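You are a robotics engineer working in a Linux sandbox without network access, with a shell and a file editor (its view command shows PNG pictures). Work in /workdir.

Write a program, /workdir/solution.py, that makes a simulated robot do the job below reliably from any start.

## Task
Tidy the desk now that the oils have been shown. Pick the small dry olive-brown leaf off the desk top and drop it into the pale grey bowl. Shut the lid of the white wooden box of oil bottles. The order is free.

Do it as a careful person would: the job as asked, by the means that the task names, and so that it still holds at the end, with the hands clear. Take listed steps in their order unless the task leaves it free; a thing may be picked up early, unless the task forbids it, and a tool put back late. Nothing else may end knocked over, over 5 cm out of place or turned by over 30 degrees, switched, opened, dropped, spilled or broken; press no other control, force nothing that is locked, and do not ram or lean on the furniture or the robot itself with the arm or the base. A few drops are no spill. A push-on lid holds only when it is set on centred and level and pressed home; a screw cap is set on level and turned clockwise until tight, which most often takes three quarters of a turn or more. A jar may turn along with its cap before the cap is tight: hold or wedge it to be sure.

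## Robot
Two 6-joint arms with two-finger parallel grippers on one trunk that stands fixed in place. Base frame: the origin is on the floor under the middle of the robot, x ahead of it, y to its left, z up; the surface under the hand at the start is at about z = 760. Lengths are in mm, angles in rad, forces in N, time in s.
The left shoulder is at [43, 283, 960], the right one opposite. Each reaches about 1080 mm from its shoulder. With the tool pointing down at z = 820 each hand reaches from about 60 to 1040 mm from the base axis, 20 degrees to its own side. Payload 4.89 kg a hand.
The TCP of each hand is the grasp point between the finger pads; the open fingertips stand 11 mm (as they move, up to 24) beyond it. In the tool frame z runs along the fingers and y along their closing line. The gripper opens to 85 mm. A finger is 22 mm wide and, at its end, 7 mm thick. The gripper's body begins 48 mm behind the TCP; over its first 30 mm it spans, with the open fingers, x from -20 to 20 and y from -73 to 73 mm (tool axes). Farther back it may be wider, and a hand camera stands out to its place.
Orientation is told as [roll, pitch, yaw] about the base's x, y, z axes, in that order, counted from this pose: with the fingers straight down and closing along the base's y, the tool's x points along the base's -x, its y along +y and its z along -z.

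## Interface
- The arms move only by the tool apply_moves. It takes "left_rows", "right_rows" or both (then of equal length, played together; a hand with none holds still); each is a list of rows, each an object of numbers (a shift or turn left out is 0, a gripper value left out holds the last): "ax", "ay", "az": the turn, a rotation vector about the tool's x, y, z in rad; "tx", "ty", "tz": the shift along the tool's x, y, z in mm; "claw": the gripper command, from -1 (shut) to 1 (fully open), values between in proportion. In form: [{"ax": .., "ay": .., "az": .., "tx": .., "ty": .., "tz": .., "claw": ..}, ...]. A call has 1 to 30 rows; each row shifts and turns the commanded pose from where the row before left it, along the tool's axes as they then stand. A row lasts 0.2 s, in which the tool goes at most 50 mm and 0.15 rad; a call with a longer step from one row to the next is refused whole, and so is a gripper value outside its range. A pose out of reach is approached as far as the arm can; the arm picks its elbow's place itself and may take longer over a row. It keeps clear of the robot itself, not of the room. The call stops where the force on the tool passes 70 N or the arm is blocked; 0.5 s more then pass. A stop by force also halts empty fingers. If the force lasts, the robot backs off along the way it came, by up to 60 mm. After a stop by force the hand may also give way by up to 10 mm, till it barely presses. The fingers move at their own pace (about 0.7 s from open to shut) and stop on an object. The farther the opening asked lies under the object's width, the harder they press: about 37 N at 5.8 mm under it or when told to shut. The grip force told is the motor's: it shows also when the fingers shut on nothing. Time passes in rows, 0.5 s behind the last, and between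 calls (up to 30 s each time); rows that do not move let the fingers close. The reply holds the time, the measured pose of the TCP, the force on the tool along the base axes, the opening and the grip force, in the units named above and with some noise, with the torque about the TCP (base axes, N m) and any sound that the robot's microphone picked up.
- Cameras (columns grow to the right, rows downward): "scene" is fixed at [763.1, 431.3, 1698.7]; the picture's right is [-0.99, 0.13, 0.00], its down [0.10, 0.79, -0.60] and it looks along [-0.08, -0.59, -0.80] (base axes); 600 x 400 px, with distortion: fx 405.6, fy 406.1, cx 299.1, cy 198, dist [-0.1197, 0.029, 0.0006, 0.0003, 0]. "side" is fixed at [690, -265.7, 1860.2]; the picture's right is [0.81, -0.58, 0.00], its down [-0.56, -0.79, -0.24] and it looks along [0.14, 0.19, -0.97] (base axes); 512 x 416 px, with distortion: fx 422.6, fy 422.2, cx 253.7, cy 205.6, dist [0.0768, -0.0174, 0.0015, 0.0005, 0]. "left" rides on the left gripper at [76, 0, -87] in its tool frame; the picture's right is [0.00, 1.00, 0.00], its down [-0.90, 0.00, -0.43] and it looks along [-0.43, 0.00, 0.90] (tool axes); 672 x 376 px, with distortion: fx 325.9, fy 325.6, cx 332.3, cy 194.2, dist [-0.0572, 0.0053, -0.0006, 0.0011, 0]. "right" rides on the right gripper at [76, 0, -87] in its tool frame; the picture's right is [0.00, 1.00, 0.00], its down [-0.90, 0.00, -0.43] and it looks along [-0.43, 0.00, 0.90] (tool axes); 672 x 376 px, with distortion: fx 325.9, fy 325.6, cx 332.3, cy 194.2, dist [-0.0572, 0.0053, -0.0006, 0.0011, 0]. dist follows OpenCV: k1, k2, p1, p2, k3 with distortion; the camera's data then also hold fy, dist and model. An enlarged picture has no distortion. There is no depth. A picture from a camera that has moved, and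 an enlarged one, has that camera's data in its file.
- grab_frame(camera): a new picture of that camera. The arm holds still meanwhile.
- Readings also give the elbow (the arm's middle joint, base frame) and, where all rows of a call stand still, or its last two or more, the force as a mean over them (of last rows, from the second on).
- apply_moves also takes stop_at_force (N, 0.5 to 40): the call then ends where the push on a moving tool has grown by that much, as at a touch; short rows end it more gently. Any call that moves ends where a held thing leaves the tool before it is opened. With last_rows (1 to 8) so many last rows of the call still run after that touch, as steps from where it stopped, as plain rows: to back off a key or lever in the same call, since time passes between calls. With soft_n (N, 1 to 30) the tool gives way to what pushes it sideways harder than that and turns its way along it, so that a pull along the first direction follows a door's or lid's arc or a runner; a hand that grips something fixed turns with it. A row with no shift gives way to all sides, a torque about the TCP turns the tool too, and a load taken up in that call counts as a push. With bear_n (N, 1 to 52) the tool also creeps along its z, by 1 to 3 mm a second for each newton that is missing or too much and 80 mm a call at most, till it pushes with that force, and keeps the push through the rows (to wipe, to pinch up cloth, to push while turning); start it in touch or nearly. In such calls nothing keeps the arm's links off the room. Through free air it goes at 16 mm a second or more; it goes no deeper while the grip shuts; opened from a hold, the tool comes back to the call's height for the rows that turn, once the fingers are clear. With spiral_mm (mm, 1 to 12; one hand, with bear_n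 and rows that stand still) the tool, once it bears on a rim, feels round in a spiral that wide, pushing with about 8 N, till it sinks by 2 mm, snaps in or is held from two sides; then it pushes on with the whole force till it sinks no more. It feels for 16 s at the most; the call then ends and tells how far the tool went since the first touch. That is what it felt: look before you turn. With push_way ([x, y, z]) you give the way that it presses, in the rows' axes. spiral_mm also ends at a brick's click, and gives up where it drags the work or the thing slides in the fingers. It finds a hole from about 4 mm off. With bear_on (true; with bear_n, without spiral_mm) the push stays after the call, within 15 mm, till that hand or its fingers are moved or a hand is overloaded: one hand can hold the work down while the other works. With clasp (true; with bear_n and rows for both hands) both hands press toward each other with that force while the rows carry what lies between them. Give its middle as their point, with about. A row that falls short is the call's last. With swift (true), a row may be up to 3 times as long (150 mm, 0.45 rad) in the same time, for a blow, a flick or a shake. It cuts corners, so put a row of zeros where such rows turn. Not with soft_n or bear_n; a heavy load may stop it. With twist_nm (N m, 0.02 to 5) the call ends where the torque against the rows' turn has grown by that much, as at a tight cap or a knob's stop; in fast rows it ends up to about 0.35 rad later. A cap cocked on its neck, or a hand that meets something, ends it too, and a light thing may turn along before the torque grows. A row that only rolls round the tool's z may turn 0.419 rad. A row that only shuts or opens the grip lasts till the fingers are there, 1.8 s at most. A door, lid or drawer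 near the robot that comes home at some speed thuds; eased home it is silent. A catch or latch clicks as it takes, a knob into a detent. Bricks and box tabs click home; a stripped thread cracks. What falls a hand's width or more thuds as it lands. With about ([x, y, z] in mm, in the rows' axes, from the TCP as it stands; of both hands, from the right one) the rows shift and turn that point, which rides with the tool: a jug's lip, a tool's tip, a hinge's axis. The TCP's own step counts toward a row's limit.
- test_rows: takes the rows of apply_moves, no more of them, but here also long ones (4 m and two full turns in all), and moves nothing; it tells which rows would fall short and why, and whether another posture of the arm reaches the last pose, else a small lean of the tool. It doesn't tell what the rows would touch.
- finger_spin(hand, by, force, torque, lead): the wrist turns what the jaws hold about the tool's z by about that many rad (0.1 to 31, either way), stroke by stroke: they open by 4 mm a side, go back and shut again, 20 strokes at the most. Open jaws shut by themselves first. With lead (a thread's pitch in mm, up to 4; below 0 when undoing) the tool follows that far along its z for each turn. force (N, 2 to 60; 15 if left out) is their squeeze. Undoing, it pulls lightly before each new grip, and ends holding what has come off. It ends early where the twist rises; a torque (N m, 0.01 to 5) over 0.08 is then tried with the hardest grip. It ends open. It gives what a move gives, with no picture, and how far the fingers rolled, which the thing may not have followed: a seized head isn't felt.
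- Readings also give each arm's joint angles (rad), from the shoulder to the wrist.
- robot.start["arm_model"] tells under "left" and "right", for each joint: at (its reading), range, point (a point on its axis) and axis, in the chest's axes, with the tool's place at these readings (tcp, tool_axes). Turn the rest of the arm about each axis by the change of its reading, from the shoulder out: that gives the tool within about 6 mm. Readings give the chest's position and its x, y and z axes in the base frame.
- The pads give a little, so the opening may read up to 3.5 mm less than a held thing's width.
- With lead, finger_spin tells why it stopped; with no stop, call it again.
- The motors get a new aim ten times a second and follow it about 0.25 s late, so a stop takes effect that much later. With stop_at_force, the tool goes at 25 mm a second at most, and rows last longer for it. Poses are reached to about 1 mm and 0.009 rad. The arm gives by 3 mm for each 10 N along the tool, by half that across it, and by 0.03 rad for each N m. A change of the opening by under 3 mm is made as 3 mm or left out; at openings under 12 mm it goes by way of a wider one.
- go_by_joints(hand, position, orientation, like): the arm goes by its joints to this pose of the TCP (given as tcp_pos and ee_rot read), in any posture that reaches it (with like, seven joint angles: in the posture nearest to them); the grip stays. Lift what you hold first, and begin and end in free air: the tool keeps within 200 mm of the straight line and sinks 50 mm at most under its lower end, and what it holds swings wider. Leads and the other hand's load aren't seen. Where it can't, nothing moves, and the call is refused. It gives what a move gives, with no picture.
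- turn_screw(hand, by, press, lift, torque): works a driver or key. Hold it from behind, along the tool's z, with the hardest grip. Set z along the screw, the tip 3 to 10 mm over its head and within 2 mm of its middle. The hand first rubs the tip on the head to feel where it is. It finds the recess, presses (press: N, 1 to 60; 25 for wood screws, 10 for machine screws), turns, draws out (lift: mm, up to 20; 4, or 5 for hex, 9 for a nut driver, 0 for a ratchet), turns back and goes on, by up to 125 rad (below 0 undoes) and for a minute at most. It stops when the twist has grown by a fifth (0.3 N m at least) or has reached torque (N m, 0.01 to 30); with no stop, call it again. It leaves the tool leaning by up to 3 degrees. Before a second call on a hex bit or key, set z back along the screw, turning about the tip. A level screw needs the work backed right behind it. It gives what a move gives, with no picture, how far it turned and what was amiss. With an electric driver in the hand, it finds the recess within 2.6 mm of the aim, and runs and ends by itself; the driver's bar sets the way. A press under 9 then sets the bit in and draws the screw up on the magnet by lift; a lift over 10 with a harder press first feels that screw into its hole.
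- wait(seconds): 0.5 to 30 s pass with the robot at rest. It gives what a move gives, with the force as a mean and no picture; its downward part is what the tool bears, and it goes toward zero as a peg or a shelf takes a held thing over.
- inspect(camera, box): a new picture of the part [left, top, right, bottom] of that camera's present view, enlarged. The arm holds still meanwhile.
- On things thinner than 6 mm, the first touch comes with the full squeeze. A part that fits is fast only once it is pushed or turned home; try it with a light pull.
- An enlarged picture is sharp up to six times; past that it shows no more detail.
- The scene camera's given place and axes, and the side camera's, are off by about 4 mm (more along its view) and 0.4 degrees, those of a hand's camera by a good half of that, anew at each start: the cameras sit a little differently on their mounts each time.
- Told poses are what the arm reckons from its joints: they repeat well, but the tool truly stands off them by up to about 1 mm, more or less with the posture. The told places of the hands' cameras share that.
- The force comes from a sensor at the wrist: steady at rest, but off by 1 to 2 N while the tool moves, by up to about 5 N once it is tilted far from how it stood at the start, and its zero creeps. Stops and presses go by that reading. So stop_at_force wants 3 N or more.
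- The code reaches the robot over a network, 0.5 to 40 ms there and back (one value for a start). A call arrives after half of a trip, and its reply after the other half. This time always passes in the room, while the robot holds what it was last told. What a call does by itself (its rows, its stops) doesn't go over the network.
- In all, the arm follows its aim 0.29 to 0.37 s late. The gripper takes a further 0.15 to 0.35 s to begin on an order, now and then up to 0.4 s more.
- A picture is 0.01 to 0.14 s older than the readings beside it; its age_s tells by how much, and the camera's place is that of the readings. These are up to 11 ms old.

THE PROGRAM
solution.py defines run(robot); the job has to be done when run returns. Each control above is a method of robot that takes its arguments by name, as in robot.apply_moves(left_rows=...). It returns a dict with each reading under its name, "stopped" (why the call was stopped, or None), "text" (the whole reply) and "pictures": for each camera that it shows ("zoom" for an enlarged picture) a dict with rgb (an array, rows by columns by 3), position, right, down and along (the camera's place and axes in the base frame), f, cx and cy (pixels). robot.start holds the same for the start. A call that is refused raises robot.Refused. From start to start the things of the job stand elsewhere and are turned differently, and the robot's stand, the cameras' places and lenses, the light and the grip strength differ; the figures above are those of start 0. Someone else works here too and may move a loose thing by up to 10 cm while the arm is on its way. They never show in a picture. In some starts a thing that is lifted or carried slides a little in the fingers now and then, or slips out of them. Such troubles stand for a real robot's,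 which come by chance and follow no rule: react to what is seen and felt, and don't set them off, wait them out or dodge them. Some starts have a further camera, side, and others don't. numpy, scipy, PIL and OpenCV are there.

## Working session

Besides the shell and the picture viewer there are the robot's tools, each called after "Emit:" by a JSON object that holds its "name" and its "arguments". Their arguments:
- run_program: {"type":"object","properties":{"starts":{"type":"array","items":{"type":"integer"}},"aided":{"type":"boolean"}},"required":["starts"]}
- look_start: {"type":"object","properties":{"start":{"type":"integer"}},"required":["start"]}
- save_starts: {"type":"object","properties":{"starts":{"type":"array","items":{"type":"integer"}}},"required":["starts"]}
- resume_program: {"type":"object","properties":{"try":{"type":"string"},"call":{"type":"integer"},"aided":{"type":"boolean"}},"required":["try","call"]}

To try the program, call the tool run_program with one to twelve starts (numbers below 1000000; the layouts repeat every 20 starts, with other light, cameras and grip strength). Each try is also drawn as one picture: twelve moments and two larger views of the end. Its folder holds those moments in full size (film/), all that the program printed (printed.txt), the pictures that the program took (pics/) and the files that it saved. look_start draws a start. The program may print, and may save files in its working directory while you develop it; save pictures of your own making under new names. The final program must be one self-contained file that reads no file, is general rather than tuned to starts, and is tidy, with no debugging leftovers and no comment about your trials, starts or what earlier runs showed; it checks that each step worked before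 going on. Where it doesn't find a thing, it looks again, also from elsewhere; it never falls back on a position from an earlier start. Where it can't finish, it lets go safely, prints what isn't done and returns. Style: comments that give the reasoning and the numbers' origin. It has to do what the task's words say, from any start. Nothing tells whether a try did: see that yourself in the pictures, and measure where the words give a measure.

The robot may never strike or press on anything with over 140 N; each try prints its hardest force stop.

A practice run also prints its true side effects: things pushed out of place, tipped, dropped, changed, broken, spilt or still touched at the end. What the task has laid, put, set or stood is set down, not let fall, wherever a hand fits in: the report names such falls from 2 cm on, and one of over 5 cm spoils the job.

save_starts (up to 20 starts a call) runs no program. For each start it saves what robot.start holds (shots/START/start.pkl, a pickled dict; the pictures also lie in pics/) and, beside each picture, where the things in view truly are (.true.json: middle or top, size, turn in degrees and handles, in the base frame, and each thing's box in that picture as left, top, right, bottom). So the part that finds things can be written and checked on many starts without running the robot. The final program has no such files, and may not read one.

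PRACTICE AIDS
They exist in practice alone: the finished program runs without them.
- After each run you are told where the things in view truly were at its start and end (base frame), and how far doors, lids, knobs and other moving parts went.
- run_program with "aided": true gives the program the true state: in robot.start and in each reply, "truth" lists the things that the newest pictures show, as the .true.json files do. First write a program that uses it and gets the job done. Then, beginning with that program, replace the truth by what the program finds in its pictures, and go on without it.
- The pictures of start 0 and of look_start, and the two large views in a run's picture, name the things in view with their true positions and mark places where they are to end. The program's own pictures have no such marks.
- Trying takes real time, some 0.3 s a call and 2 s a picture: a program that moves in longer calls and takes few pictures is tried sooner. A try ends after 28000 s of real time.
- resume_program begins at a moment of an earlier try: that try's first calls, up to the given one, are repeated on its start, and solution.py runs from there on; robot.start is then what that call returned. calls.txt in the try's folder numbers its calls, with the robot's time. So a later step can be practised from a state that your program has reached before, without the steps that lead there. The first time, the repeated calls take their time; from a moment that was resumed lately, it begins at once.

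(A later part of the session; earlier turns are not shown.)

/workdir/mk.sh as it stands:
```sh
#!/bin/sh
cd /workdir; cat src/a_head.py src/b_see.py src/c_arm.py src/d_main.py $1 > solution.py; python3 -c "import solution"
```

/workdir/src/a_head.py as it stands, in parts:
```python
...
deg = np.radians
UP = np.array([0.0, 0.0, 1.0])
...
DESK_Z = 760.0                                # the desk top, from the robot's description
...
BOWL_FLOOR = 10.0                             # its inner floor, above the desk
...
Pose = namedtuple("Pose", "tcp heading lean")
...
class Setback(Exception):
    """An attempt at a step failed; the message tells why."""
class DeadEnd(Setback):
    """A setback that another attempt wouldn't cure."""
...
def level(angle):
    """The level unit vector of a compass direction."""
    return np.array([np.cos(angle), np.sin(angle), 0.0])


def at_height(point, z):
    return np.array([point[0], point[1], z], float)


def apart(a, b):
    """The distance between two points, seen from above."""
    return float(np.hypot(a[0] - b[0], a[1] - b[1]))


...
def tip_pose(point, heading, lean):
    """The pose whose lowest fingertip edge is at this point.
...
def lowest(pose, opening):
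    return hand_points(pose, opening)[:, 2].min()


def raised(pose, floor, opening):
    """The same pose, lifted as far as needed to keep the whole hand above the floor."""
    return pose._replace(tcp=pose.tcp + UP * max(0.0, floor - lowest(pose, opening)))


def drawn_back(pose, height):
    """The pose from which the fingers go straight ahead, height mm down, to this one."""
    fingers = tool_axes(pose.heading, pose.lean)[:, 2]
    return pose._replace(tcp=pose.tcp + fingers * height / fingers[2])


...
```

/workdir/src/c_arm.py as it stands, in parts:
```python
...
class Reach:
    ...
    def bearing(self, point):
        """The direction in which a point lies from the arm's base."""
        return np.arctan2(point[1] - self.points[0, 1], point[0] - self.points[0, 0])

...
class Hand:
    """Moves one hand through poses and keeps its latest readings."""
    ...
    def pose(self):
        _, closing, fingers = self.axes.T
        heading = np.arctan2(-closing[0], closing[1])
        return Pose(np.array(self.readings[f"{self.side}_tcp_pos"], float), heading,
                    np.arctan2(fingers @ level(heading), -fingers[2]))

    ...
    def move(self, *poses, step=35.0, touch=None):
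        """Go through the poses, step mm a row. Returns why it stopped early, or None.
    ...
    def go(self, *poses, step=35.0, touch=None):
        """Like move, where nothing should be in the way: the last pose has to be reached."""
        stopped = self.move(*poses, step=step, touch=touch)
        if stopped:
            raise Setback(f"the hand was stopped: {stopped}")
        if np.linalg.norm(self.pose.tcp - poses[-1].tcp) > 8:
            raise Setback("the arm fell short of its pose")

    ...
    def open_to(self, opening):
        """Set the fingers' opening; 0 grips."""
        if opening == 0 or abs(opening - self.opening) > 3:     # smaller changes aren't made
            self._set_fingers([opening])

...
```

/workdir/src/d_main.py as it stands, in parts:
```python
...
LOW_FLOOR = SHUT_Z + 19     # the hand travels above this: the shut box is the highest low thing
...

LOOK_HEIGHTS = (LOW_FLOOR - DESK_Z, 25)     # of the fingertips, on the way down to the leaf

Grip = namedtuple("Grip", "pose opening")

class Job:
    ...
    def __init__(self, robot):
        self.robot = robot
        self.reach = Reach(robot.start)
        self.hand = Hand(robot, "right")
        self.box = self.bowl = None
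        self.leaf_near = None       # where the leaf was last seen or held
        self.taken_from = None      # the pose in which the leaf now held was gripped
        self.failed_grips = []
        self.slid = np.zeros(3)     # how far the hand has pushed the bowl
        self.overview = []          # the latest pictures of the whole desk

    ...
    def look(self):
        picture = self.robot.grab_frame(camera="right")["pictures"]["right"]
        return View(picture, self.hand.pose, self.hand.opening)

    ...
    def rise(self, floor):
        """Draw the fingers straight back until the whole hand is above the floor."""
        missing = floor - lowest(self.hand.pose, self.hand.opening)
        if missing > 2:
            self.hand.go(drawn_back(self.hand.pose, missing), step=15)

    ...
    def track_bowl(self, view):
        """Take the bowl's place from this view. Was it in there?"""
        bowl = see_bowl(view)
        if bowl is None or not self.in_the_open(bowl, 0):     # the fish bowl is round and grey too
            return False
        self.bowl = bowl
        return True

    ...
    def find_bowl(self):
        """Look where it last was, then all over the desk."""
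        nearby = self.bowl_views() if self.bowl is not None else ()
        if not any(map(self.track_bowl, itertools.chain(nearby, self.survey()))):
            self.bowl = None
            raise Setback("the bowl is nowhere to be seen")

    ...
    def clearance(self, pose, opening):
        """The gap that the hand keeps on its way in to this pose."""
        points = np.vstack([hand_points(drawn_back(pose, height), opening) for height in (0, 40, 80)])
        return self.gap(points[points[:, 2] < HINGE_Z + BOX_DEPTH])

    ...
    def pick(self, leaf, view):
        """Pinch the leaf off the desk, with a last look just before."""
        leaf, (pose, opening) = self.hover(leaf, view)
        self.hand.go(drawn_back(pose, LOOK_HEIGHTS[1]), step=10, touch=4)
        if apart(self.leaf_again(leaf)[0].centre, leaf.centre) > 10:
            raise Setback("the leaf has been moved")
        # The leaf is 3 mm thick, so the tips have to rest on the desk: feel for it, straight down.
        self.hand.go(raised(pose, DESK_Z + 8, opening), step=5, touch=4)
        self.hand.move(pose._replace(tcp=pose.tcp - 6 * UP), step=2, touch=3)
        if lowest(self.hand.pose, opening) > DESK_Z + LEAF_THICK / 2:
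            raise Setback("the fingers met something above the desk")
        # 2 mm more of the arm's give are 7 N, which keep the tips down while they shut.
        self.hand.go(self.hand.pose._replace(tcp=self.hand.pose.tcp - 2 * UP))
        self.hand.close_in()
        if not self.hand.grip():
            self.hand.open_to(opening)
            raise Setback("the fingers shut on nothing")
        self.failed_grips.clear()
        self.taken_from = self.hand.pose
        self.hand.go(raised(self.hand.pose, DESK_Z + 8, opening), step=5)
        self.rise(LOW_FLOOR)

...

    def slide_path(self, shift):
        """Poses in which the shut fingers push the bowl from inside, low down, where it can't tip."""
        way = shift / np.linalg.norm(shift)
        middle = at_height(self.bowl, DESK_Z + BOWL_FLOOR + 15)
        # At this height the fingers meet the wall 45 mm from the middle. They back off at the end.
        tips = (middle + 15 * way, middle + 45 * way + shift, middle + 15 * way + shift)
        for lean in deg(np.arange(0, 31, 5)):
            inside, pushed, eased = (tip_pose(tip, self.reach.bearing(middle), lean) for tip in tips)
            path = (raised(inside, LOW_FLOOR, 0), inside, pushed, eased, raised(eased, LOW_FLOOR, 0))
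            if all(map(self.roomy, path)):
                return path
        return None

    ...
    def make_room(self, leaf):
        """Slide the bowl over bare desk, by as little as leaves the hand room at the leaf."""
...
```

```bash
cd /workdir && sed -n 420,470p src/d_main.py; echo ------; cat src/x_slide.py; echo ------; cat src/x_near.py; echo -----; cat src/z_dev.py; ls runs | tail -5
```

```text
        above, inside, pushed, eased, away = path
        before = self.bowl
        self.hand.go(above)
        if not self.track_bowl(self.look()) or apart(self.bowl, before) > 10:
            raise Setback("the bowl has been moved")
        self.hand.go(inside, step=10, touch=4)
        self.hand.move(pushed, step=5, touch=12)    # the bowl slides under a few N
        back = self.hand.pose.tcp - pushed.tcp      # if it was stopped, it leaves from there
        self.hand.go(*(pose._replace(tcp=pose.tcp + back) for pose in (eased, away)), step=15)
        self.find_bowl()
        self.slid = self.slid + self.bowl - before

    def make_room(self, leaf):
        """Slide the bowl over bare desk, by as little as leaves the hand room at the leaf."""
        wanted = max(BOWL_RADIUS + 60, apart(self.bowl, leaf.centre) + 30)
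        views = list(self.survey())
        for length, way in itertools.product((35, 50, 65, 80, 95, 110, 125), deg(np.arange(0, 360, 10))):
            shift = length * level(way)
            goal = self.bowl + shift
            # 50 mm beyond its foot: that covers the error in where the desk is seen to end.
            ahead = [at_height(goal, DESK_Z) + (BOWL_FOOT + 50) * level(way + side) for side in np.linspace(-1.5, 1.5, 21)]
            if (apart(goal, leaf.centre) > wanted and shift @ (self.bowl - leaf.centre) > 0
                    and doubtful(np.array(ahead), views).sum() < 2 and self.slide_path(shift)
                    and (self.box is None or gap_to_box(goal[None], self.box)[0] > BOWL_RADIUS + 10)):
                return self.slide_bowl(shift)
        raise DeadEnd("the hand can't get at the leaf where it lies")

    def put_bowl_back(self, attempt):
        if np.linalg.norm(self.slid) > 15:
            self.find_bowl()
            self.slide_bowl(-self.slid)
        if np.linalg.norm(self.slid) > 15:
            raise Setback(f"the bowl stands {np.linalg.norm(self.slid):.0f} mm from its place")


def run(robot):
    job = Job(robot)
    Hand(robot, "left").move(PARKED)
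    job.hand.open_to(0)
    # The lid comes first: shut, it is no longer in the way of the hand.
    lid_done = job.attempts(4, job.shut_lid, HIGH_FLOOR)
    leaf_done = job.attempts(12, job.tidy_leaf, LOW_FLOOR)
    job.attempts(2, job.stand_clear, LOW_FLOOR)
    if not job.attempts(3, job.put_bowl_back, LOW_FLOOR):
        print("NOT DONE: the bowl isn't back in its place.")
    print("The lid is shut." if lid_done else "NOT DONE: the lid of the oil box isn't shut.")
    print("The leaf lies in the bowl." if leaf_done else "NOT DONE: the leaf isn't in the bowl.")
------

def run(robot):
    H=Hand(robot,'right'); last={}
    def bowl():
        for t in H.readings['truth']:
            if t['name']=='slop bowl': last.update(t)
        return last
    H.open_to(0); home=np.array(bowl()['centre']); H.move(Pose(at_height(home,950),0,0)); robot.grab_frame(camera='right')
    for h,ang in((25,0),(25,180),(25,90),(25,270),(14,0),(14,180),(14,90),(14,270),(40,0),(40,180)):
        b=dict(bowl()); c=at_height(b['centre'],760+h); w=level(deg(ang))
        H.move(raised(H.pose,865,0),raised(tip_pose(c,0,0),865,0),tip_pose(c,0,0),step=15)
        out=[]
        for d in(40,50,60,70,80,90,100,110):
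            H.move(tip_pose(c+w*d,0,0),step=5); q=bowl(); out.append('%d:%d/%d'%(d,(np.array(q['centre'])-c)@w,q['tilt']))
        f=H.readings['right_contact_force']
        H.move(tip_pose(c+w*70,0,0),step=5); q=bowl()
        print(h,ang,*out,'F',f,'end %d side %d turn %d'%((np.array(q['centre'])-c)@w,(np.array(q['centre'])-c)@level(deg(ang+90)),q['yaw']-b['yaw']))
    H.move(raised(H.pose,865,0))
------

# throw-away test: lay the leaf beside the bowl, then let the program recover
CASES={0:(60,0,62),1:(0,0,70),2:(30,40,60),3:(150,0,55),4:(-10,90,65),5:(100,20,52),6:(200,0,75),7:(60,0,55)}
def run(robot):
    for t in robot.start.get('truth',[]): _T[t['name']]=t
    job = Job(robot)
    Hand(robot, "left").move(PARKED)
    job.hand.open_to(0)
    job.attempts(4, job.shut_lid, HIGH_FLOOR)
    got=[]
    def first(attempt):
        job.hand.open_to(0); leaf,view=job.find_leaf(); got.append(leaf); job.pick(leaf,view)
    job.attempts(5,first,LOW_FLOOR); leaf=got[-1]
    rng=np.random.default_rng(int(abs(leaf.centre[0]*100)))
    # lay it at r=105 (upright), then slide the bowl toward it
    for a in rng.uniform(-1.2,1.2,30)+job.reach.bearing(job.bowl)+(np.pi if rng.random()<.3 else 0):
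        spot=at_height(job.bowl,DESK_Z)+112*level(a)
        ok=[p for p in(tip_pose(spot+UP*3,wrap(a+s),0) for s in(0,np.pi)) if abs(wrap(p.heading-job.reach.bearing(spot)))<2.1 and job.roomy(raised(p,LOW_FLOOR,0)) and job.clearance(p,30)>5]
        if ok and not doubtful(np.array([spot,spot+40*level(a)]),list(job.overview)).any(): break
    else: print('no spot'); return
    p=ok[0]; job.hand.go(raised(p,LOW_FLOOR,0),step=25); job.hand.move(p,step=10,touch=4); print('held',job.hand.grip())
    job.hand.open_to(30); job.rise(LOW_FLOOR); job.hand.open_to(0); job.taken_from=None
    job.find_bowl(); b0=job.bowl
    want=rng.uniform(35,60); job.slide_bowl(want*level(a)); print('slid',job.slid.round(),'wanted',(want*level(a)).round(),'r now',round(apart(job.bowl,spot)))
    job.slide_bowl(-job.slid*0+1e-3*level(a)) if False else None
    job.slid=np.zeros(3); job.leaf_near=spot; job.look(); print('truth bowl',_T['slop bowl']['centre'],_T['slop bowl']['yaw'])
    print('leaf',job.attempts(12, job.tidy_leaf, LOW_FLOOR),job.slid.round())
    job.attempts(2, job.stand_clear, LOW_FLOOR)
    print('back',job.attempts(3, job.put_bowl_back, LOW_FLOOR),job.slid.round())
-----


import json, inspect as _insp
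_log=[]; _T={}
_look=Job.look
def _l(self):
    r=self.robot.grab_frame(camera='right')
    for t in list(r.get('truth',[])): _T[t['name']]=t
    tag=next((f.function for f in _insp.stack()[1:] if f.function not in('looks_at','leaf_again','leaf_among','views','<genexpr>','<listcomp>')),'?')
    p=self.hand.pose
    _log.append(dict(tag=tag,width=self.hand.opening,tcp=list(p.tcp),heading=p.heading,lean=p.lean,**{k:_T.get(k) for k in('dry leaf','slop bowl','oil box lid')}))
    json.dump(_log,open('log.json','w'))
    return View(r['pictures']['right'],p,self.hand.opening)
Job.look=_l
_pg=Job.plan_grip
def _p(self,leaf,view):
    g=_pg(self,leaf,view); g and print('grip at',leaf.centre[:2].round(),'hd %.0f lean %.0f askew %.0f gap %.0f'%(np.degrees(g.pose.heading),np.degrees(g.pose.lean),np.degrees(wrap(2*(g.pose.heading-leaf.yaw)))/2,self.clearance(*g))); return g
Job.plan_grip=_p
_lp=Job.lid_path
def _q(self):
    s=''
    if 'oil box lid' in _T:
        l=_T['oil box lid']; h,_,_=box_frames(self.box); s='err %s lid %.0f'%((h-l['pivot'])[:2].round(),np.degrees(self.box.lid)-l['now'])
    print('box yaw %.0f lid %.0f'%(np.degrees(self.box.yaw),np.degrees(self.box.lid)),s); return _lp(self)
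Job.lid_path=_q
_at=Job.attempts
_go=Hand.go
def _g(self,*a,**k):
    try: _go(self,*a,**k)
    except Setback:
        print('   at',self.pose.tcp.round(),'t',self.readings['time_s'],'w',self.opening); raise
Hand.go=_g
_run=run
def run(robot):
    for t in robot.start.get('truth',[]): _T[t['name']]=t
    _run(robot)
_play=Hand._play
def _pl(self,rows,**o):
    s=_play(self,rows,**o); r=self.readings
    tag='/'.join(f.function for f in _insp.stack()[1:5] if f.function not in('_g','_pl','move','go','attempts','<genexpr>'))
    open('trace.txt','a').write('%6.1f %-28s tcp %s hd %.0f ln %.0f low %.1f w %.1f g %.0f F %s %s %s\n'%(r['time_s'],tag,self.pose.tcp.round(1),np.degrees(self.pose.heading),np.degrees(self.pose.lean),lowest(self.pose,self.opening)-760,self.opening,r['right_gripper_force'],r['right_contact_force'],(s or '')[:60],r.get('sound','') or ''))
    return s
Hand._play=_pl
019_start58
019_start59
020_start40
020_start52
021_start52
```

View /workdir/start0/pics/000_scene.png

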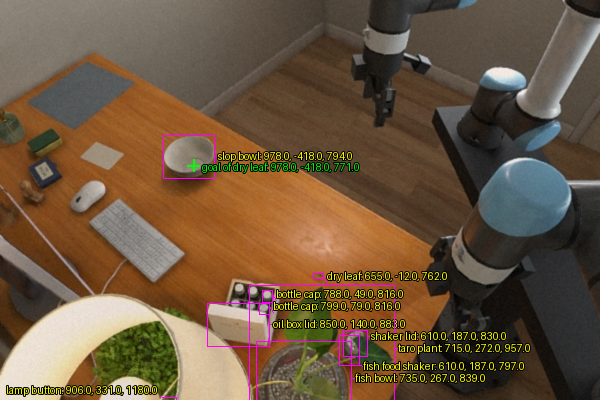

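```bash
cd /workdir && cat > src/x_slide.py <<'EOF'

def run(robot):
    H=Hand(robot,'right'); last={}
    def bowl():
        for t in H.readings['truth']:
            if t['name']=='slop bowl': last.update(t)
        return last
    H.open_to(0); home=np.array(bowl()['centre']); H.move(Pose(at_height(home,950),0,0)); robot.grab_frame(camera='right')
    for press,ang,op in((1,0,0),(1,180,0),(3,90,0),(3,270,0),(5,0,0),(5,180,0),(1,90,40),(1,270,40),(3,0,40),(3,180,40)):
        b=dict(bowl()); c=at_height(b['centre'],760+25); w=level(deg(ang))
        H.open_to(op)
        H.move(raised(H.pose,865,0),raised(tip_pose(c,0,0),865,0),tip_pose(c,0,0),step=15)
        H.move(tip_pose(c-25*UP,0,0),step=2,touch=3)
        low=lowest(H.pose,0)-760
        p=H.pose._replace(tcp=H.pose.tcp-press*UP); H.move(p); f0=H.readings['right_contact_force']
        out=[]
        for d in(15,30,45,60):
            H.move(p._replace(tcp=p.tcp+w*d+UP*(H.pose.tcp[2]-p.tcp[2])),step=5); q=bowl(); out.append('%d:%d/%d'%(d,(np.array(q['centre'])-c)@w,q['tilt']))
        f=H.readings['right_contact_force']
        H.move(raised(H.pose,790,0),step=5); q=bowl()
        print(press,ang,op,'low %.1f'%low,f0,*out,'F',f,'end %d side %d turn %d'%((np.array(q['centre'])-c)@w,(np.array(q['centre'])-c)@level(deg(ang+90)),q['yaw']-b['yaw']))
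    H.move(raised(H.pose,865,0))
EOF
./mk.sh src/x_slide.py
```

```text
(no output)
```

Emit:
{"name": "run_program", "arguments": {"starts": [52], "aided": true}}

```text
start 52: the program ran to its end; ended at 152 s after 91 calls; force stops 0; side effects: none; picture: runs/022_start52/film.png
truly, at the start (base frame, mm): dry leaf middle [666.0, -28.0, 762.0], turned -130.0 degrees; slop bowl middle [782.0, -222.0, 794.0], turned 8.0 degrees; oil box lid middle [886.0, 175.0, 883.0], turned to 86.1 degrees (shut 0.0, open 108.0); taro plant middle [751.0, 307.0, 957.0], turned -45.0 degrees; shaker lid middle [645.0, 223.0, 830.0], turned -35.0 degrees; fish food shaker middle [645.0, 223.0, 797.0], turned -35.0 degrees; fish bowl middle [771.0, 303.0, 839.0], turned -45.0 degrees; framed flower print middle [576.0, 712.0, 1097.0], turned -67.0 degrees
truly, at the end (base frame, mm): dry leaf middle [666.0, -28.0, 762.0], turned -130.0 degrees; slop bowl middle [788.0, -215.0, 794.0], turned 9.0 degrees; oil box lid middle [886.0, 175.0, 883.0], turned to 86.1 degrees (shut 0.0, open 108.0); left desk drawer middle [687.0, -32.0, 666.0], slid to 0.0 (shut 0.0, open 330.0); bottle cap middle [887.0, 59.0, 816.0], turned -17.0 degrees; bottle cap middle [855.0, 70.0, 816.0], turned 10.0 degrees; bottle cap middle [824.0, 84.0, 816.0], turned 15.0 degrees; oil bottle middle [855.0, 70.0, 793.0], turned 10.0 degrees; taro plant middle [751.0, 307.0, 957.0], turned -45.0 degrees; ctrl key middle [1052.0, -86.0, 771.0], slid to -0.0 (shut 0.0, open 2.0); fn key middle [1071.0, -105.0, 771.0], slid to -0.0 (shut 0.0, open 2.0); bottle cap middle [863.0, 106.0, 816.0], turned -39.0 degrees; bottle cap middle [897.0, 96.0, 816.0], turned -4.0 degrees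; bottle cap middle [834.0, 115.0, 816.0], turned 3.0 degrees; alt key middle [1088.0, -123.0, 771.0], slid to -0.0 (shut 0.0, open 2.0); shift key middle [1074.0, -79.0, 771.0], slid to -0.0 (shut 0.0, open 2.0)
truly, parts that move: oil box lid turns from 0 (shut) to 108 (open) degrees: 86.1 at the start, 86.1 to 86.1 on the way, 86.1 at the end; ctrl key slides from 0 (shut) to 2 (open) mm: -0 at the start, -0 to -0 on the way, -0 at the end; left desk drawer slides from 0 (shut) to 330 (open) mm: 0 at the start, 0 to 0 on the way, 0 at the end; fn key slides from 0 (shut) to 2 (open) mm: -0 at the start, -0 to -0 on the way, -0 at the end; alt key slides from 0 (shut) to 2 (open) mm: -0 at the start, -0 to -0 on the way, -0 at the end; shift key slides from 0 (shut) to 2 (open) mm: -0 at the start, -0 to -0 on the way, -0 at the end; letter z key slides from 0 (shut) to 2 (open) mm: -0 at the start, -0 to -0 on the way, -0 at the end; caps key slides from 0 (shut) to 2 (open) mm: -0 at the start, -0 to -0 on the way, -0 at the end
1 0 0 low 7.8 [-0.2, 0.2, 2.9] 15:1/0 30:6/0 45:21/0 60:37/0 F [-2.4, -0.6, 4.4] end 37 side 0 turn 0
1 180 0 low 8.1 [0.6, -0.3, 2.8] 15:0/0 30:6/0 45:22/0 60:36/0 F [3.5, 0.3, 3.1] end 37 side 1 turn 0
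3 90 0 low 7.9 [-1.0, 0.1, 6.3] 15:11/0 30:20/0 45:31/0 60:45/0 F [-0.2, -2.2, 6.1] end 45 side 0 turn -1
3 270 0 low 7.8 [-1.5, 0.2, 6.8] 15:8/0 30:17/0 45:25/0 60:35/0 F [0.5, 5.0, 7.2] end 36 side 1 turn -1
5 0 0 low 8.0 [-3.5, -0.5, 9.9] 15:14/0 30:29/0 45:44/0 60:59/0 F [-6.0, -0.6, 11.7] end 59 side 1 turn 1
5 180 0 low 8.0 [-3.4, -0.6, 9.5] 15:11/0 30:28/0 45:41/0 60:55/0 F [4.1, 0.3, 6.9] end 55 side 0 turn 0
1 90 40 low 6.4 [0.3, -0.1, 2.7] 15:8/0 30:23/0 45:38/0 60:52/0 F [-0.5, -2.5, 3.6] end 54 side 0 turn 0
1 270 40 low 6.5 [-0.3, -0.5, 2.6] 15:8/0 30:23/0 45:39/0 60:53/0 F [1.0, 3.9, 3.1] end 55 side 0 turn 1
3 0 40 low 6.5 [-1.2, 0.0, 6.4] 15:10/0 30:23/0 45:35/0 60:50/0 F [-4.6, 1.0, 8.1] end 50 side 0 turn 1
3 180 40 low 6.5 [-1.4, -0.4, 6.5] 15:2/0 30:18/0 45:34/0 60:48/0 F [4.1, -0.4, 6.3] end 50 side 1 turn 0
```

```bash
cd /workdir && python3 - <<'EOF'
p='src/d_main.py'
s=open(p).read()
a=s.index('    def slide_path(self, shift):')
b=s.index('    def make_room(self, leaf):')
new='''    def slide_start(self, shift):
        """The pose over the bowl's floor from which the hand can drag it that far, or None."""
        spot = at_height(self.bowl, DESK_Z + BOWL_FLOOR + 10)
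        for lean in deg(np.arange(0, 36, 5)):
            pose = tip_pose(spot, self.reach.bearing(spot), lean)
            ends = [shifted(pose, move + UP * height) for move in (0, shift) for height in (-20, 90)]
            if all(map(self.roomy, ends)) and self.clearance(pose, STRADDLE) > 3:
                return pose
        return None

    def slide_bowl(self, shift):
        """Press the fingertips on the bowl's floor and drag it: a push on its wall would tip it."""
        pose, before = self.slide_start(shift), self.bowl
        if pose is None:
            raise DeadEnd("the bowl is out of reach")
        self.hand.open_to(STRADDLE)
        self.hand.go(raised(pose, LOW_FLOOR, 0))
        if not self.track_bowl(self.look()) or apart(self.bowl, before) > 10:
            raise Setback("the bowl has been moved")
        pose = shifted(pose, self.bowl - before)
        self.hand.go(pose, step=10, touch=4)
        self.hand.move(shifted(pose, -20 * UP), step=2, touch=3)
        # 6 mm of the arm's give are 12 N or more; from 10 N on, the tips hold better than the foot.
        pressed = shifted(self.hand.pose, -6 * UP)
        self.hand.go(pressed, shifted(pressed, shift), shifted(pressed, shift + 20 * UP), step=5)
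        self.rise(LOW_FLOOR)
        self.hand.open_to(0)
        self.find_bowl()
        self.slid = self.slid + self.bowl - before

'''
s=s[:a]+new+s[b:]
s=s.replace("self.slide_path(shift)","self.slide_start(shift)")
s=s.replace("""# of the fingertips, on the way down to the leaf
""","""# of the fingertips, on the way down to the leaf
STRADDLE = 40.0     # an opening that fits on the bowl's floor and spares a leaf in its middle
""")
s=s.replace("self.hand.move(pose._replace(tcp=pose.tcp - 6 * UP), step=2, touch=3)","self.hand.move(shifted(pose, -6 * UP), step=2, touch=3)")
s=s.replace("self.hand.go(self.hand.pose._replace(tcp=self.hand.pose.tcp - 2 * UP))","self.hand.go(shifted(self.hand.pose, -2 * UP))")
s=s.replace("# how far the hand has pushed the bowl","# how far the hand has dragged the bowl")
open(p,'w').write(s)
p='src/a_head.py'
s=open(p).read()
s=s.replace('''def raised(pose, floor, opening):
    """The same pose, lifted as far as needed to keep the whole hand above the floor."""
    return pose._replace(tcp=pose.tcp + UP * max(0.0, floor - lowest(pose, opening)))
''','''def shifted(pose, shift):
    return pose._replace(tcp=pose.tcp + shift)


def raised(pose, floor, opening):
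    """The same pose, lifted as far as needed to keep the whole hand above the floor."""
    return shifted(pose, UP * max(0.0, floor - lowest(pose, opening)))
''')
s=s.replace("    return pose._replace(tcp=pose.tcp + fingers * height / fingers[2])","    return shifted(pose, fingers * height / fingers[2])")
open(p,'w').write(s)
EOF
sed -i '/job.slide_bowl(-job.slid\*0/d' src/x_near.py
grep -n "slide_path\|_replace(tcp" src/[abcd]_*.py t*.py | head; ./mk.sh "src/z_dev.py src/x_near.py"
```

```text
src/a_head.py:137:    return pose._replace(tcp=pose.tcp + shift)
src/d_carry.py:15:        H.move(g._replace(tcp=g.tcp-6*UP),touch=3,step=2); H.open_to(op)
src/d_carry.py:19:        for p in [raised(g,790,12),up,up._replace(tcp=up.tcp+[-30,0,60],heading=hd+0.5),up,up._replace(tcp=up.tcp+[0,-40,30],lean=0.2),up]:
src/d_collect.py:60:        mv(H.move(g._replace(tcp=g.tcp-6*UP),touch=3,step=2)); H.open_to(0); print('width',H.opening)
```

Emit:
{"name": "run_program", "arguments": {"starts": [52,40,58,59,45,43], "aided": true}}

```text
start 52: the program ran to its end; ended at 274 s after 170 calls; force stops 0; side effects: none; picture: runs/023_start52/film.png
truly, at the start (base frame, mm): dry leaf middle [666.0, -28.0, 762.0], turned -130.0 degrees; slop bowl middle [782.0, -222.0, 794.0], turned 8.0 degrees; oil box lid middle [886.0, 175.0, 883.0], turned to 86.1 degrees (shut 0.0, open 108.0); taro plant middle [751.0, 307.0, 957.0], turned -45.0 degrees; shaker lid middle [645.0, 223.0, 830.0], turned -35.0 degrees; fish food shaker middle [645.0, 223.0, 797.0], turned -35.0 degrees; fish bowl middle [771.0, 303.0, 839.0], turned -45.0 degrees; framed flower print middle [576.0, 712.0, 1097.0], turned -67.0 degrees
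truly, at the end (base frame, mm): dry leaf middle [822.0, -233.0, 770.0], turned -76.0 degrees; slop bowl middle [822.0, -234.0, 794.0], turned 8.0 degrees; oil box lid middle [865.0, 106.0, 838.0], turned to -0.0 degrees (shut 0.0, open 108.0); bottle cap middle [887.0, 59.0, 816.0], turned -17.0 degrees; bottle cap middle [855.0, 70.0, 816.0], turned 10.0 degrees; bottle cap middle [824.0, 84.0, 816.0], turned 15.0 degrees; oil bottle middle [855.0, 70.0, 793.0], turned 10.0 degrees; bottle cap middle [863.0, 106.0, 816.0], turned -39.0 degrees; bottle cap middle [897.0, 96.0, 816.0], turned -4.0 degrees; bottle cap middle [834.0, 115.0, 816.0], turned 3.0 degrees; oil box middle [865.0, 106.0, 791.0], turned -17.0 degrees; ctrl key middle [1052.0, -86.0, 771.0], slid to -0.0 (shut 0.0, open 2.0); fn key middle [1071.0, -105.0, 771.0], slid to -0.0 (shut 0.0, open 2.0); bottle cap middle [845.0, 146.0, 816.0], turned 0.0 degrees; bottle cap middle [877.0, 141.0, 816.0], turned 19.0 degrees; left desk drawer middle [687.0, -32.0, 666.0], slid to 0.0 (shut 0.0, open 330.0)
truly, parts that move: oil box lid turns from 0 (shut) to 108 (open) degrees: 86.1 at the start, -0 to 86.1 on the way, -0 at the end; left desk drawer slides from 0 (shut) to 330 (open) mm: 0 at the start, 0 to 0 on the way, 0 at the end; ctrl key slides from 0 (shut) to 2 (open) mm: -0 at the start, -0 to -0 on the way, -0 at the end; fn key slides from 0 (shut) to 2 (open) mm: -0 at the start, -0 to -0 on the way, -0 at the end; alt key slides from 0 (shut) to 2 (open) mm: -0 at the start, -0 to -0 on the way, -0 at the end; shift key slides from 0 (shut) to 2 (open) mm: -0 at the start, -0 to -0 on the way, -0 at the end; letter z key slides from 0 (shut) to 2 (open) mm: -0 at the start, -0 to -0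 on the way, -0 at the end; letter x key slides from 0 (shut) to 2 (open) mm: -0 at the start, -0 to -0 on the way, -0 at the end
box yaw -17 lid 85 err [1. 3.] lid -1
grip at [667. -28.] hd 45 lean 0 askew 0 gap 70
first, attempt 1: the leaf is no longer in view
grip at [728. -97.] hd -47 lean 0 askew -90 gap 21
held True
slid [ 40. -17.   0.] wanted [ 43. -19.   0.] r now 55
truth bowl [823.0, -240.0, 794.0] 8.0
tidy_leaf, attempt 1: the leaf lay too near the bowl, which now stands aside
grip at [ 875. -261.] hd -27 lean 0 askew 90 gap 26
leaf True [-30.  82.   0.]
back True [-1.  7.  0.]

start 40: the program ran to its end; ended at 78 s after 34 calls; force stops 0; side effects: dry leaf is still touched; picture: runs/023_start40/film.png
truly, at the start (base frame, mm): dry leaf middle [655.0, -12.0, 762.0], turned -26.0 degrees; slop bowl middle [978.0, -418.0, 794.0], turned 45.0 degrees; oil box lid middle [850.0, 140.0, 883.0], turned to 86.1 degrees (shut 0.0, open 108.0); taro plant middle [715.0, 272.0, 957.0], turned -45.0 degrees; shaker lid middle [610.0, 187.0, 830.0], turned -35.0 degrees; fish bowl middle [735.0, 267.0, 839.0], turned -45.0 degrees; fish food shaker middle [610.0, 187.0, 797.0], turned -35.0 degrees; table lamp middle [923.0, 348.0, 1065.0], turned -45.0 degrees; framed flower print middle [541.0, 677.0, 1097.0], turned -67.0 degrees; table easel middle [562.0, 686.0, 1065.0], turned -67.0 degrees; bottle cap middle [809.0, 111.0, 816.0], turned 0.0 degrees; bottle cap middle [799.0, 79.0, 816.0], turned 3.0 degrees; bottle cap middle [841.0, 106.0, 816.0], turned 19.0 degrees; bottle cap middle [788.0, 49.0, 816.0], turned 15.0 degrees; oil bottle middle [799.0, 79.0, 793.0], turned 3.0 degrees; bottle cap middle [828.0, 71.0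, 816.0], turned -39.0 degrees
truly, at the end (base frame, mm): dry leaf middle [653.0, -14.0, 867.0], turned -30.0 degrees; slop bowl middle [978.0, -418.0, 794.0], turned 45.0 degrees; oil box lid middle [829.0, 71.0, 838.0], turned to -0.0 degrees (shut 0.0, open 108.0); bottle cap middle [788.0, 49.0, 816.0], turned 15.0 degrees; oil bottle middle [788.0, 49.0, 793.0], turned 15.0 degrees; bottle cap middle [799.0, 79.0, 816.0], turned 3.0 degrees; bottle cap middle [820.0, 35.0, 816.0], turned 10.0 degrees; oil bottle middle [820.0, 35.0, 793.0], turned 10.0 degrees; bottle cap middle [828.0, 71.0, 816.0], turned -39.0 degrees; shaker lid middle [610.0, 187.0, 830.0], turned -35.0 degrees; bottle cap middle [851.0, 24.0, 816.0], turned -17.0 degrees; oil box middle [829.0, 71.0, 791.0], turned -17.0 degrees; oil bottle middle [851.0, 24.0, 793.0], turned -17.0 degrees; fish food shaker middle [610.0, 187.0, 797.0], turned -35.0 degrees; bottle cap middle [862.0, 61.0, 816.0], turned -4.0 degrees; taro plant middle [715.0, 272.0, 957.0], turned -45.0 degrees
truly, parts that move: oil box lid turns from 0 (shut) to 108 (open) degrees: 86.1 at the start, -0 to 86.1 on the way, -0 at the end
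box yaw -17 lid 85 err [ 1. -3.] lid -1
grip at [655. -15.] hd -30 lean 0 askew 0 gap 52
no spot

start 58: the program ran to its end; ended at 268 s after 166 calls; force stops 0; side effects: none; picture: runs/023_start58/film.png
truly, at the start (base frame, mm): dry leaf middle [648.0, -105.0, 762.0], turned -40.0 degrees; slop bowl middle [822.0, -151.0, 794.0], turned -161.0 degrees; oil box lid middle [886.0, 175.0, 883.0], turned to 86.1 degrees (shut 0.0, open 108.0); taro plant middle [751.0, 307.0, 957.0], turned -45.0 degrees; shaker lid middle [645.0, 223.0, 830.0], turned -35.0 degrees; fish bowl middle [771.0, 303.0, 839.0], turned -45.0 degrees; fish food shaker middle [645.0, 223.0, 797.0], turned -35.0 degrees; framed flower print middle [576.0, 712.0, 1097.0], turned -67.0 degrees; table lamp middle [958.0, 383.0, 1065.0], turned -45.0 degrees; table easel middle [598.0, 721.0, 1065.0], turned -67.0 degrees; bottle cap middle [845.0, 146.0, 816.0], turned 0.0 degrees; bottle cap middle [834.0, 115.0, 816.0], turned 3.0 degrees; bottle cap middle [824.0, 84.0, 816.0], turned 15.0 degrees; bottle cap middle [877.0, 141.0, 816.0], turned 19.0 degrees
truly, at the end (base frame, mm): dry leaf middle [855.0, -169.0, 770.0], turned 22.0 degrees; slop bowl middle [856.0, -170.0, 794.0], turned -161.0 degrees; oil box lid middle [865.0, 106.0, 838.0], turned to -0.0 degrees (shut 0.0, open 108.0); bottle cap middle [824.0, 84.0, 816.0], turned 15.0 degrees; oil box middle [865.0, 106.0, 791.0], turned -17.0 degrees; ctrl key middle [1052.0, -86.0, 771.0], slid to -0.0 (shut 0.0, open 2.0); bottle cap middle [909.0, 132.0, 816.0], turned 27.0 degrees; bottle cap middle [877.0, 141.0, 816.0], turned 19.0 degrees; bottle cap middle [845.0, 146.0, 816.0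], turned 0.0 degrees; fn key middle [1071.0, -105.0, 771.0], slid to -0.0 (shut 0.0, open 2.0); shift key middle [1074.0, -79.0, 771.0], slid to -0.0 (shut 0.0, open 2.0); oil bottle middle [877.0, 141.0, 793.0], turned 19.0 degrees; alt key middle [1088.0, -123.0, 771.0], slid to -0.0 (shut 0.0, open 2.0); caps key middle [1085.0, -61.0, 771.0], slid to -0.0 (shut 0.0, open 2.0); letter z key middle [1097.0, -103.0, 771.0], slid to -0.0 (shut 0.0, open 2.0); tab key middle [1097.0, -45.0, 771.0], slid to -0.0 (shut 0.0, open 2.0)
truly, parts that move: oil box lid turns from 0 (shut) to 108 (open) degrees: 86.1 at the start, -0 to 86.1 on the way, -0 at the end; left desk drawer slides from 0 (shut) to 330 (open) mm: 0 at the start, 0 to 0 on the way, 0 at the end; ctrl key slides from 0 (shut) to 2 (open) mm: -0 at the start, -0 to -0 on the way, -0 at the end; fn key slides from 0 (shut) to 2 (open) mm: -0 at the start, -0 to -0 on the way, -0 at the end; shift key slides from 0 (shut) to 2 (open) mm: -0 at the start, -0 to -0 on the way, -0 at the end; alt key slides from 0 (shut) to 2 (open) mm: -0 at the start, -0 to -0 on the way, -0 at the end; letter z key slides from 0 (shut) to 2 (open) mm: -0 at the start, -0 to -0 on the way, -0 at the end; letter x key slides from 0 (shut) to 2 (open) mm: -0 at the start, -0 to -0 on the way, -0 at the end
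box yaw -17 lid 85 err [-1.  1.] lid -1
grip at [ 648. -104.] hd -45 lean 0 askew 0 gap 60
first, attempt 1: the leaf is no longer in view
grip at [ 659. -165.] hd -55 lean 0 askew 0 gap 20
held True
slid [ 36. -18.   0.] wanted [ 39. -21.   0.] r now 69
truth bowl [860.0, -169.0, 794.0] -161.0
tidy_leaf, attempt 1: the leaf lay too near the bowl, which now stands aside
grip at [ 919. -203.] hd -31 lean 0 askew 0 gap 27
leaf True [-26.  58.   0.]
back True [0. 4. 0.]

start 59: the program ran to its end; ended at 197 s after 125 calls; force stops 0; side effects: none; picture: runs/023_start59/film.png
truly, at the start (base frame, mm): dry leaf middle [670.0, -242.0, 762.0], turned 29.0 degrees; slop bowl middle [762.0, -70.0, 794.0], turned 96.0 degrees; oil box lid middle [886.0, 175.0, 883.0], turned to 86.1 degrees (shut 0.0, open 108.0); taro plant middle [751.0, 307.0, 957.0], turned -45.0 degrees; shaker lid middle [645.0, 223.0, 830.0], turned -35.0 degrees; fish bowl middle [771.0, 303.0, 839.0], turned -45.0 degrees; fish food shaker middle [645.0, 223.0, 797.0], turned -35.0 degrees; table lamp middle [958.0, 383.0, 1065.0], turned -45.0 degrees; bottle cap middle [845.0, 146.0, 816.0], turned 0.0 degrees; bottle cap middle [834.0, 115.0, 816.0], turned 3.0 degrees; bottle cap middle [877.0, 141.0, 816.0], turned 19.0 degrees; bottle cap middle [824.0, 84.0, 816.0], turned 15.0 degrees; oil bottle middle [845.0, 146.0, 793.0], turned 0.0 degrees; bottle cap middle [863.0, 106.0, 816.0], turned -39.0 degrees; oil bottle middle [834.0, 115.0, 793.0], turned 3.0 degrees; oil bottle middle [877.0, 141.0, 793.0], turned 19.0 degrees
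truly, at the end (base frame, mm): dry leaf middle [801.0, -87.0, 770.0], turned -152.0 degrees; slop bowl middle [799.0, -86.0, 794.0], turned 96.0 degrees; oil box lid middle [865.0, 106.0, 838.0], turned to -0.0 degrees (shut 0.0, open 108.0); bottle cap middle [824.0, 84.0, 816.0], turned 15.0 degrees; bottle cap middle [855.0, 70.0, 816.0], turned 10.0 degrees; oil bottle middle [855.0, 70.0, 793.0], turned 10.0 degrees; bottle cap middle [834.0, 115.0, 816.0], turned 3.0 degrees; oil box middle [865.0, 106.0, 791.0], turned -17.0 degrees; bottle cap middle [845.0, 146.0, 816.0], turned 0.0 degrees; bottle cap middle [877.0, 141.0, 816.0], turned 19.0 degrees; bottle cap middle [909.0, 132.0, 816.0], turned 27.0 degrees; oil bottle middle [877.0, 141.0, 793.0], turned 19.0 degrees; left desk drawer middle [687.0, -32.0, 666.0], slid to 0.0 (shut 0.0, open 330.0); shaker lid middle [645.0, 223.0, 830.0], turned -35.0 degrees; ctrl key middle [1052.0, -86.0, 771.0], slid to -0.0 (shut 0.0, open 2.0); taro plant middle [751.0, 307.0, 957.0], turned -45.0 degrees
truly, parts that move: oil box lid turns from 0 (shut) to 108 (open) degrees: 86.1 at the start, -0 to 86.1 on the way, -0 at the end; left desk drawer slides from 0 (shut) to 330 (open) mm: 0 at the start, 0 to 0 on the way, 0 at the end; ctrl key slides from 0 (shut) to 2 (open) mm: -0 at the start, -0 to -0 on the way, -0 at the end; fn key slides from 0 (shut) to 2 (open) mm: -0 at the start, -0 to -0 on the way, -0 at the end; shift key slides from 0 (shut) to 2 (open) mm: -0 at the start, -0 to -0 on the way, -0 at the end; alt key slides from 0 (shut) to 2 (open) mm: -0 at the start, -0 to -0 on the way, -0 at the end; caps key slides from 0 (shut) to 2 (open) mm: -0 at the start, -0 to -0 on the way,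 -0 at the end; letter z key slides from 0 (shut) to 2 (open) mm: -0 at the start, -0 to -0 on the way, -0 at the end
box yaw -17 lid 85 err [2. 1.] lid -1
grip at [ 671. -243.] hd 26 lean 0 askew 0 gap 64
held True
slid [ 38. -25.   0.] wanted [ 43. -30.   0.] r now 66
truth bowl [800.0, -94.0, 794.0] 96.0
tidy_leaf, attempt 1: the leaf lay too near the bowl, which now stands aside
grip at [ 850. -140.] hd 142 lean 0 askew 0 gap 21
leaf True [-28.  44.   0.]
back True [-1.  7.  0.]

start 45: the program ran to its end; ended at 202 s after 127 calls; force stops 0; side effects: none; picture: runs/023_start45/film.png
truly, at the start (base frame, mm): dry leaf middle [835.0, -176.0, 762.0], turned 55.0 degrees; slop bowl middle [875.0, -387.0, 794.0], turned -71.0 degrees; oil box lid middle [921.0, 140.0, 883.0], turned to 86.1 degrees (shut 0.0, open 108.0); taro plant middle [786.0, 272.0, 957.0], turned -45.0 degrees; shaker lid middle [680.0, 187.0, 830.0], turned -35.0 degrees; fish food shaker middle [680.0, 187.0, 797.0], turned -35.0 degrees; fish bowl middle [806.0, 267.0, 839.0], turned -45.0 degrees
truly, at the end (base frame, mm): dry leaf middle [892.0, -354.0, 770.0], turned -1.0 degrees; slop bowl middle [893.0, -353.0, 794.0], turned -71.0 degrees; oil box lid middle [900.0, 71.0, 838.0], turned to -0.0 degrees (shut 0.0, open 108.0); alt key middle [1123.0, -158.0, 771.0], slid to -0.0 (shut 0.0, open 2.0); fn key middle [1106.0, -140.0, 771.0], slid to -0.0 (shut 0.0, open 2.0); ctrl key middle [1088.0, -121.0, 771.0], slid to -0.0 (shut 0.0, open 2.0); space key middle [1176.0, -213.0, 771.0], slid to -0.0 (shut 0.0, open 2.0); letter x key middle [1146.0, -152.0, 771.0], slid to -0.0 (shut 0.0, open 2.0); letter z key middle [1133.0, -139.0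, 771.0], slid to -0.0 (shut 0.0, open 2.0); letter c key middle [1159.0, -166.0, 771.0], slid to -0.0 (shut 0.0, open 2.0); letter v key middle [1172.0, -180.0, 771.0], slid to -0.0 (shut 0.0, open 2.0); shift key middle [1109.0, -114.0, 771.0], slid to -0.0 (shut 0.0, open 2.0); letter b key middle [1185.0, -193.0, 771.0], slid to -0.0 (shut 0.0, open 2.0); taro plant middle [786.0, 272.0, 957.0], turned -45.0 degrees; letter n key middle [1199.0, -207.0, 771.0], slid to -0.0 (shut 0.0, open 2.0); menu key middle [1230.0, -269.0, 771.0], slid to -0.0 (shut 0.0, open 2.0)
truly, parts that move: oil box lid turns from 0 (shut) to 108 (open) degrees: 86.1 at the start, -0 to 86.1 on the way, -0 at the end; ctrl key slides from 0 (shut) to 2 (open) mm: -0 at the start, -0 to -0 on the way, -0 at the end; fn key slides from 0 (shut) to 2 (open) mm: -0 at the start, -0 to -0 on the way, -0 at the end; alt key slides from 0 (shut) to 2 (open) mm: -0 at the start, -0 to -0 on the way, -0 at the end; shift key slides from 0 (shut) to 2 (open) mm: -0 at the start, -0 to -0 on the way, -0 at the end; letter z key slides from 0 (shut) to 2 (open) mm: -0 at the start, -0 to -0 on the way, -0 at the end; letter x key slides from 0 (shut) to 2 (open) mm: -0 at the start, -0 to -0 on the way, -0 at the end; space key slides from 0 (shut) to 2 (open) mm: -0 at the start, -0 to -0 on the way, -0 at the end
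box yaw -17 lid 87 err [1. 2.] lid 1
grip at [ 836. -176.] hd 51 lean 0 askew 0 gap 77
held True
slid [19. 37.  0.] wanted [21. 43.  0.] r now 72
truth bowl [895.0, -349.0, 794.0] -71.0
tidy_leaf, attempt 1: the leaf lay too near the bowl, which now stands aside
grip at [ 923. -286.] hd 61 lean 0 askew 0 gap 33
leaf True [-19. -55.   0.]
back True [ 1. -3.  0.]

start 43: the program ran to its end; ended at 253 s after 162 calls; force stops 0; side effects: slop bowl was pushed out of place; picture: runs/023_start43/film.png
truly, at the start (base frame, mm): dry leaf middle [803.0, -83.0, 762.0], turned 119.0 degrees; slop bowl middle [706.0, -190.0, 794.0], turned 166.0 degrees; oil box lid middle [886.0, 175.0, 883.0], turned to 86.1 degrees (shut 0.0, open 108.0); taro plant middle [751.0, 307.0, 957.0], turned -45.0 degrees; shaker lid middle [645.0, 223.0, 830.0], turned -35.0 degrees; fish food shaker middle [645.0, 223.0, 797.0], turned -35.0 degrees; fish bowl middle [771.0, 303.0, 839.0], turned -45.0 degrees; bottle cap middle [824.0, 84.0, 816.0], turned 15.0 degrees; bottle cap middle [834.0, 115.0, 816.0], turned 3.0 degrees; bottle cap middle [845.0, 146.0, 816.0], turned 0.0 degrees
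truly, at the end (base frame, mm): dry leaf middle [659.0, -210.0, 770.0], turned -73.0 degrees; slop bowl middle [659.0, -212.0, 794.0], turned 166.0 degrees; oil box lid middle [865.0, 106.0, 838.0], turned to -0.0 degrees (shut 0.0, open 108.0); bottle cap middle [855.0, 70.0, 816.0], turned 10.0 degrees; bottle cap middle [887.0, 59.0, 816.0], turned -17.0 degrees; bottle cap middle [824.0, 84.0, 816.0], turned 15.0 degrees; oil bottle middle [855.0, 70.0, 793.0], turned 10.0 degrees; bottle cap middle [863.0, 106.0, 816.0], turned -39.0 degrees; bottle cap middle [834.0, 115.0, 816.0], turned 3.0 degrees; bottle cap middle [897.0, 96.0, 816.0], turned -4.0 degrees; ctrl key middle [1052.0, -86.0, 771.0], slid to -0.0 (shut 0.0, open 2.0); oil box middle [865.0, 106.0, 791.0], turned -17.0 degrees; oil bottle middle [897.0, 96.0, 793.0], turned -4.0 degrees; fn key middle [1071.0, -105.0, 771.0], slid to -0.0 (shut 0.0, open 2.0); taro plant middle [751.0, 307.0, 957.0], turned -45.0 degrees; bottle cap middle [845.0, 146.0, 816.0], turned 0.0 degrees
truly, parts that move: oil box lid turns from 0 (shut) to 108 (open) degrees: 86.1 at the start, -0 to 86.1 on the way, -0 at the end; left desk drawer slides from 0 (shut) to 330 (open) mm: 0 at the start, 0 to 0 on the way, 0 at the end; ctrl key slides from 0 (shut) to 2 (open) mm: -0 at the start, -0 to -0 on the way, -0 at the end; fn key slides from 0 (shut) to 2 (open) mm: -0 at the start, -0 to -0 on the way, -0 at the end; shift key slides from 0 (shut) to 2 (open) mm: -0 at the start, -0 to -0 on the way, -0 at the end; alt key slides from 0 (shut) to 2 (open) mm: -0 at the start, -0 to -0 on the way, -0 at the end
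box yaw -17 lid 85 err [-2.  1.] lid -1
grip at [803. -82.] hd 25 lean 0 askew -90 gap 36
first, attempt 1: the leaf is no longer in view
grip at [ 842. -139.] hd 34 lean 0 askew -90 gap 36
held True
slid [-54. -23.   0.] wanted [-54. -23.   0.] r now 53
truth bowl [654.0, -212.0, 794.0] 166.0
grip at [ 567. -228.] hd 6 lean 40 askew 0 gap 17
tidy_leaf, attempt 1: the leaf lay too near the bowl, which now stands aside
grip at [ 604. -231.] hd 21 lean 0 askew -90 gap 45
   at [ 604. -232.  889.] t 187.0 w 13.2
tidy_leaf, attempt 2: the hand was stopped: stopped in row 7 (right hand): the held thing left the tool; the commanded pose is now the measured one
grip at [ 596. -219.] hd 25 lean 0 askew -90 gap 47
leaf True [93.  0.  0.]
back True [ 2. -1.  0.]
```

```bash
cd /workdir && ./mk.sh src/z_dev.py
```

```text
(no output)
```

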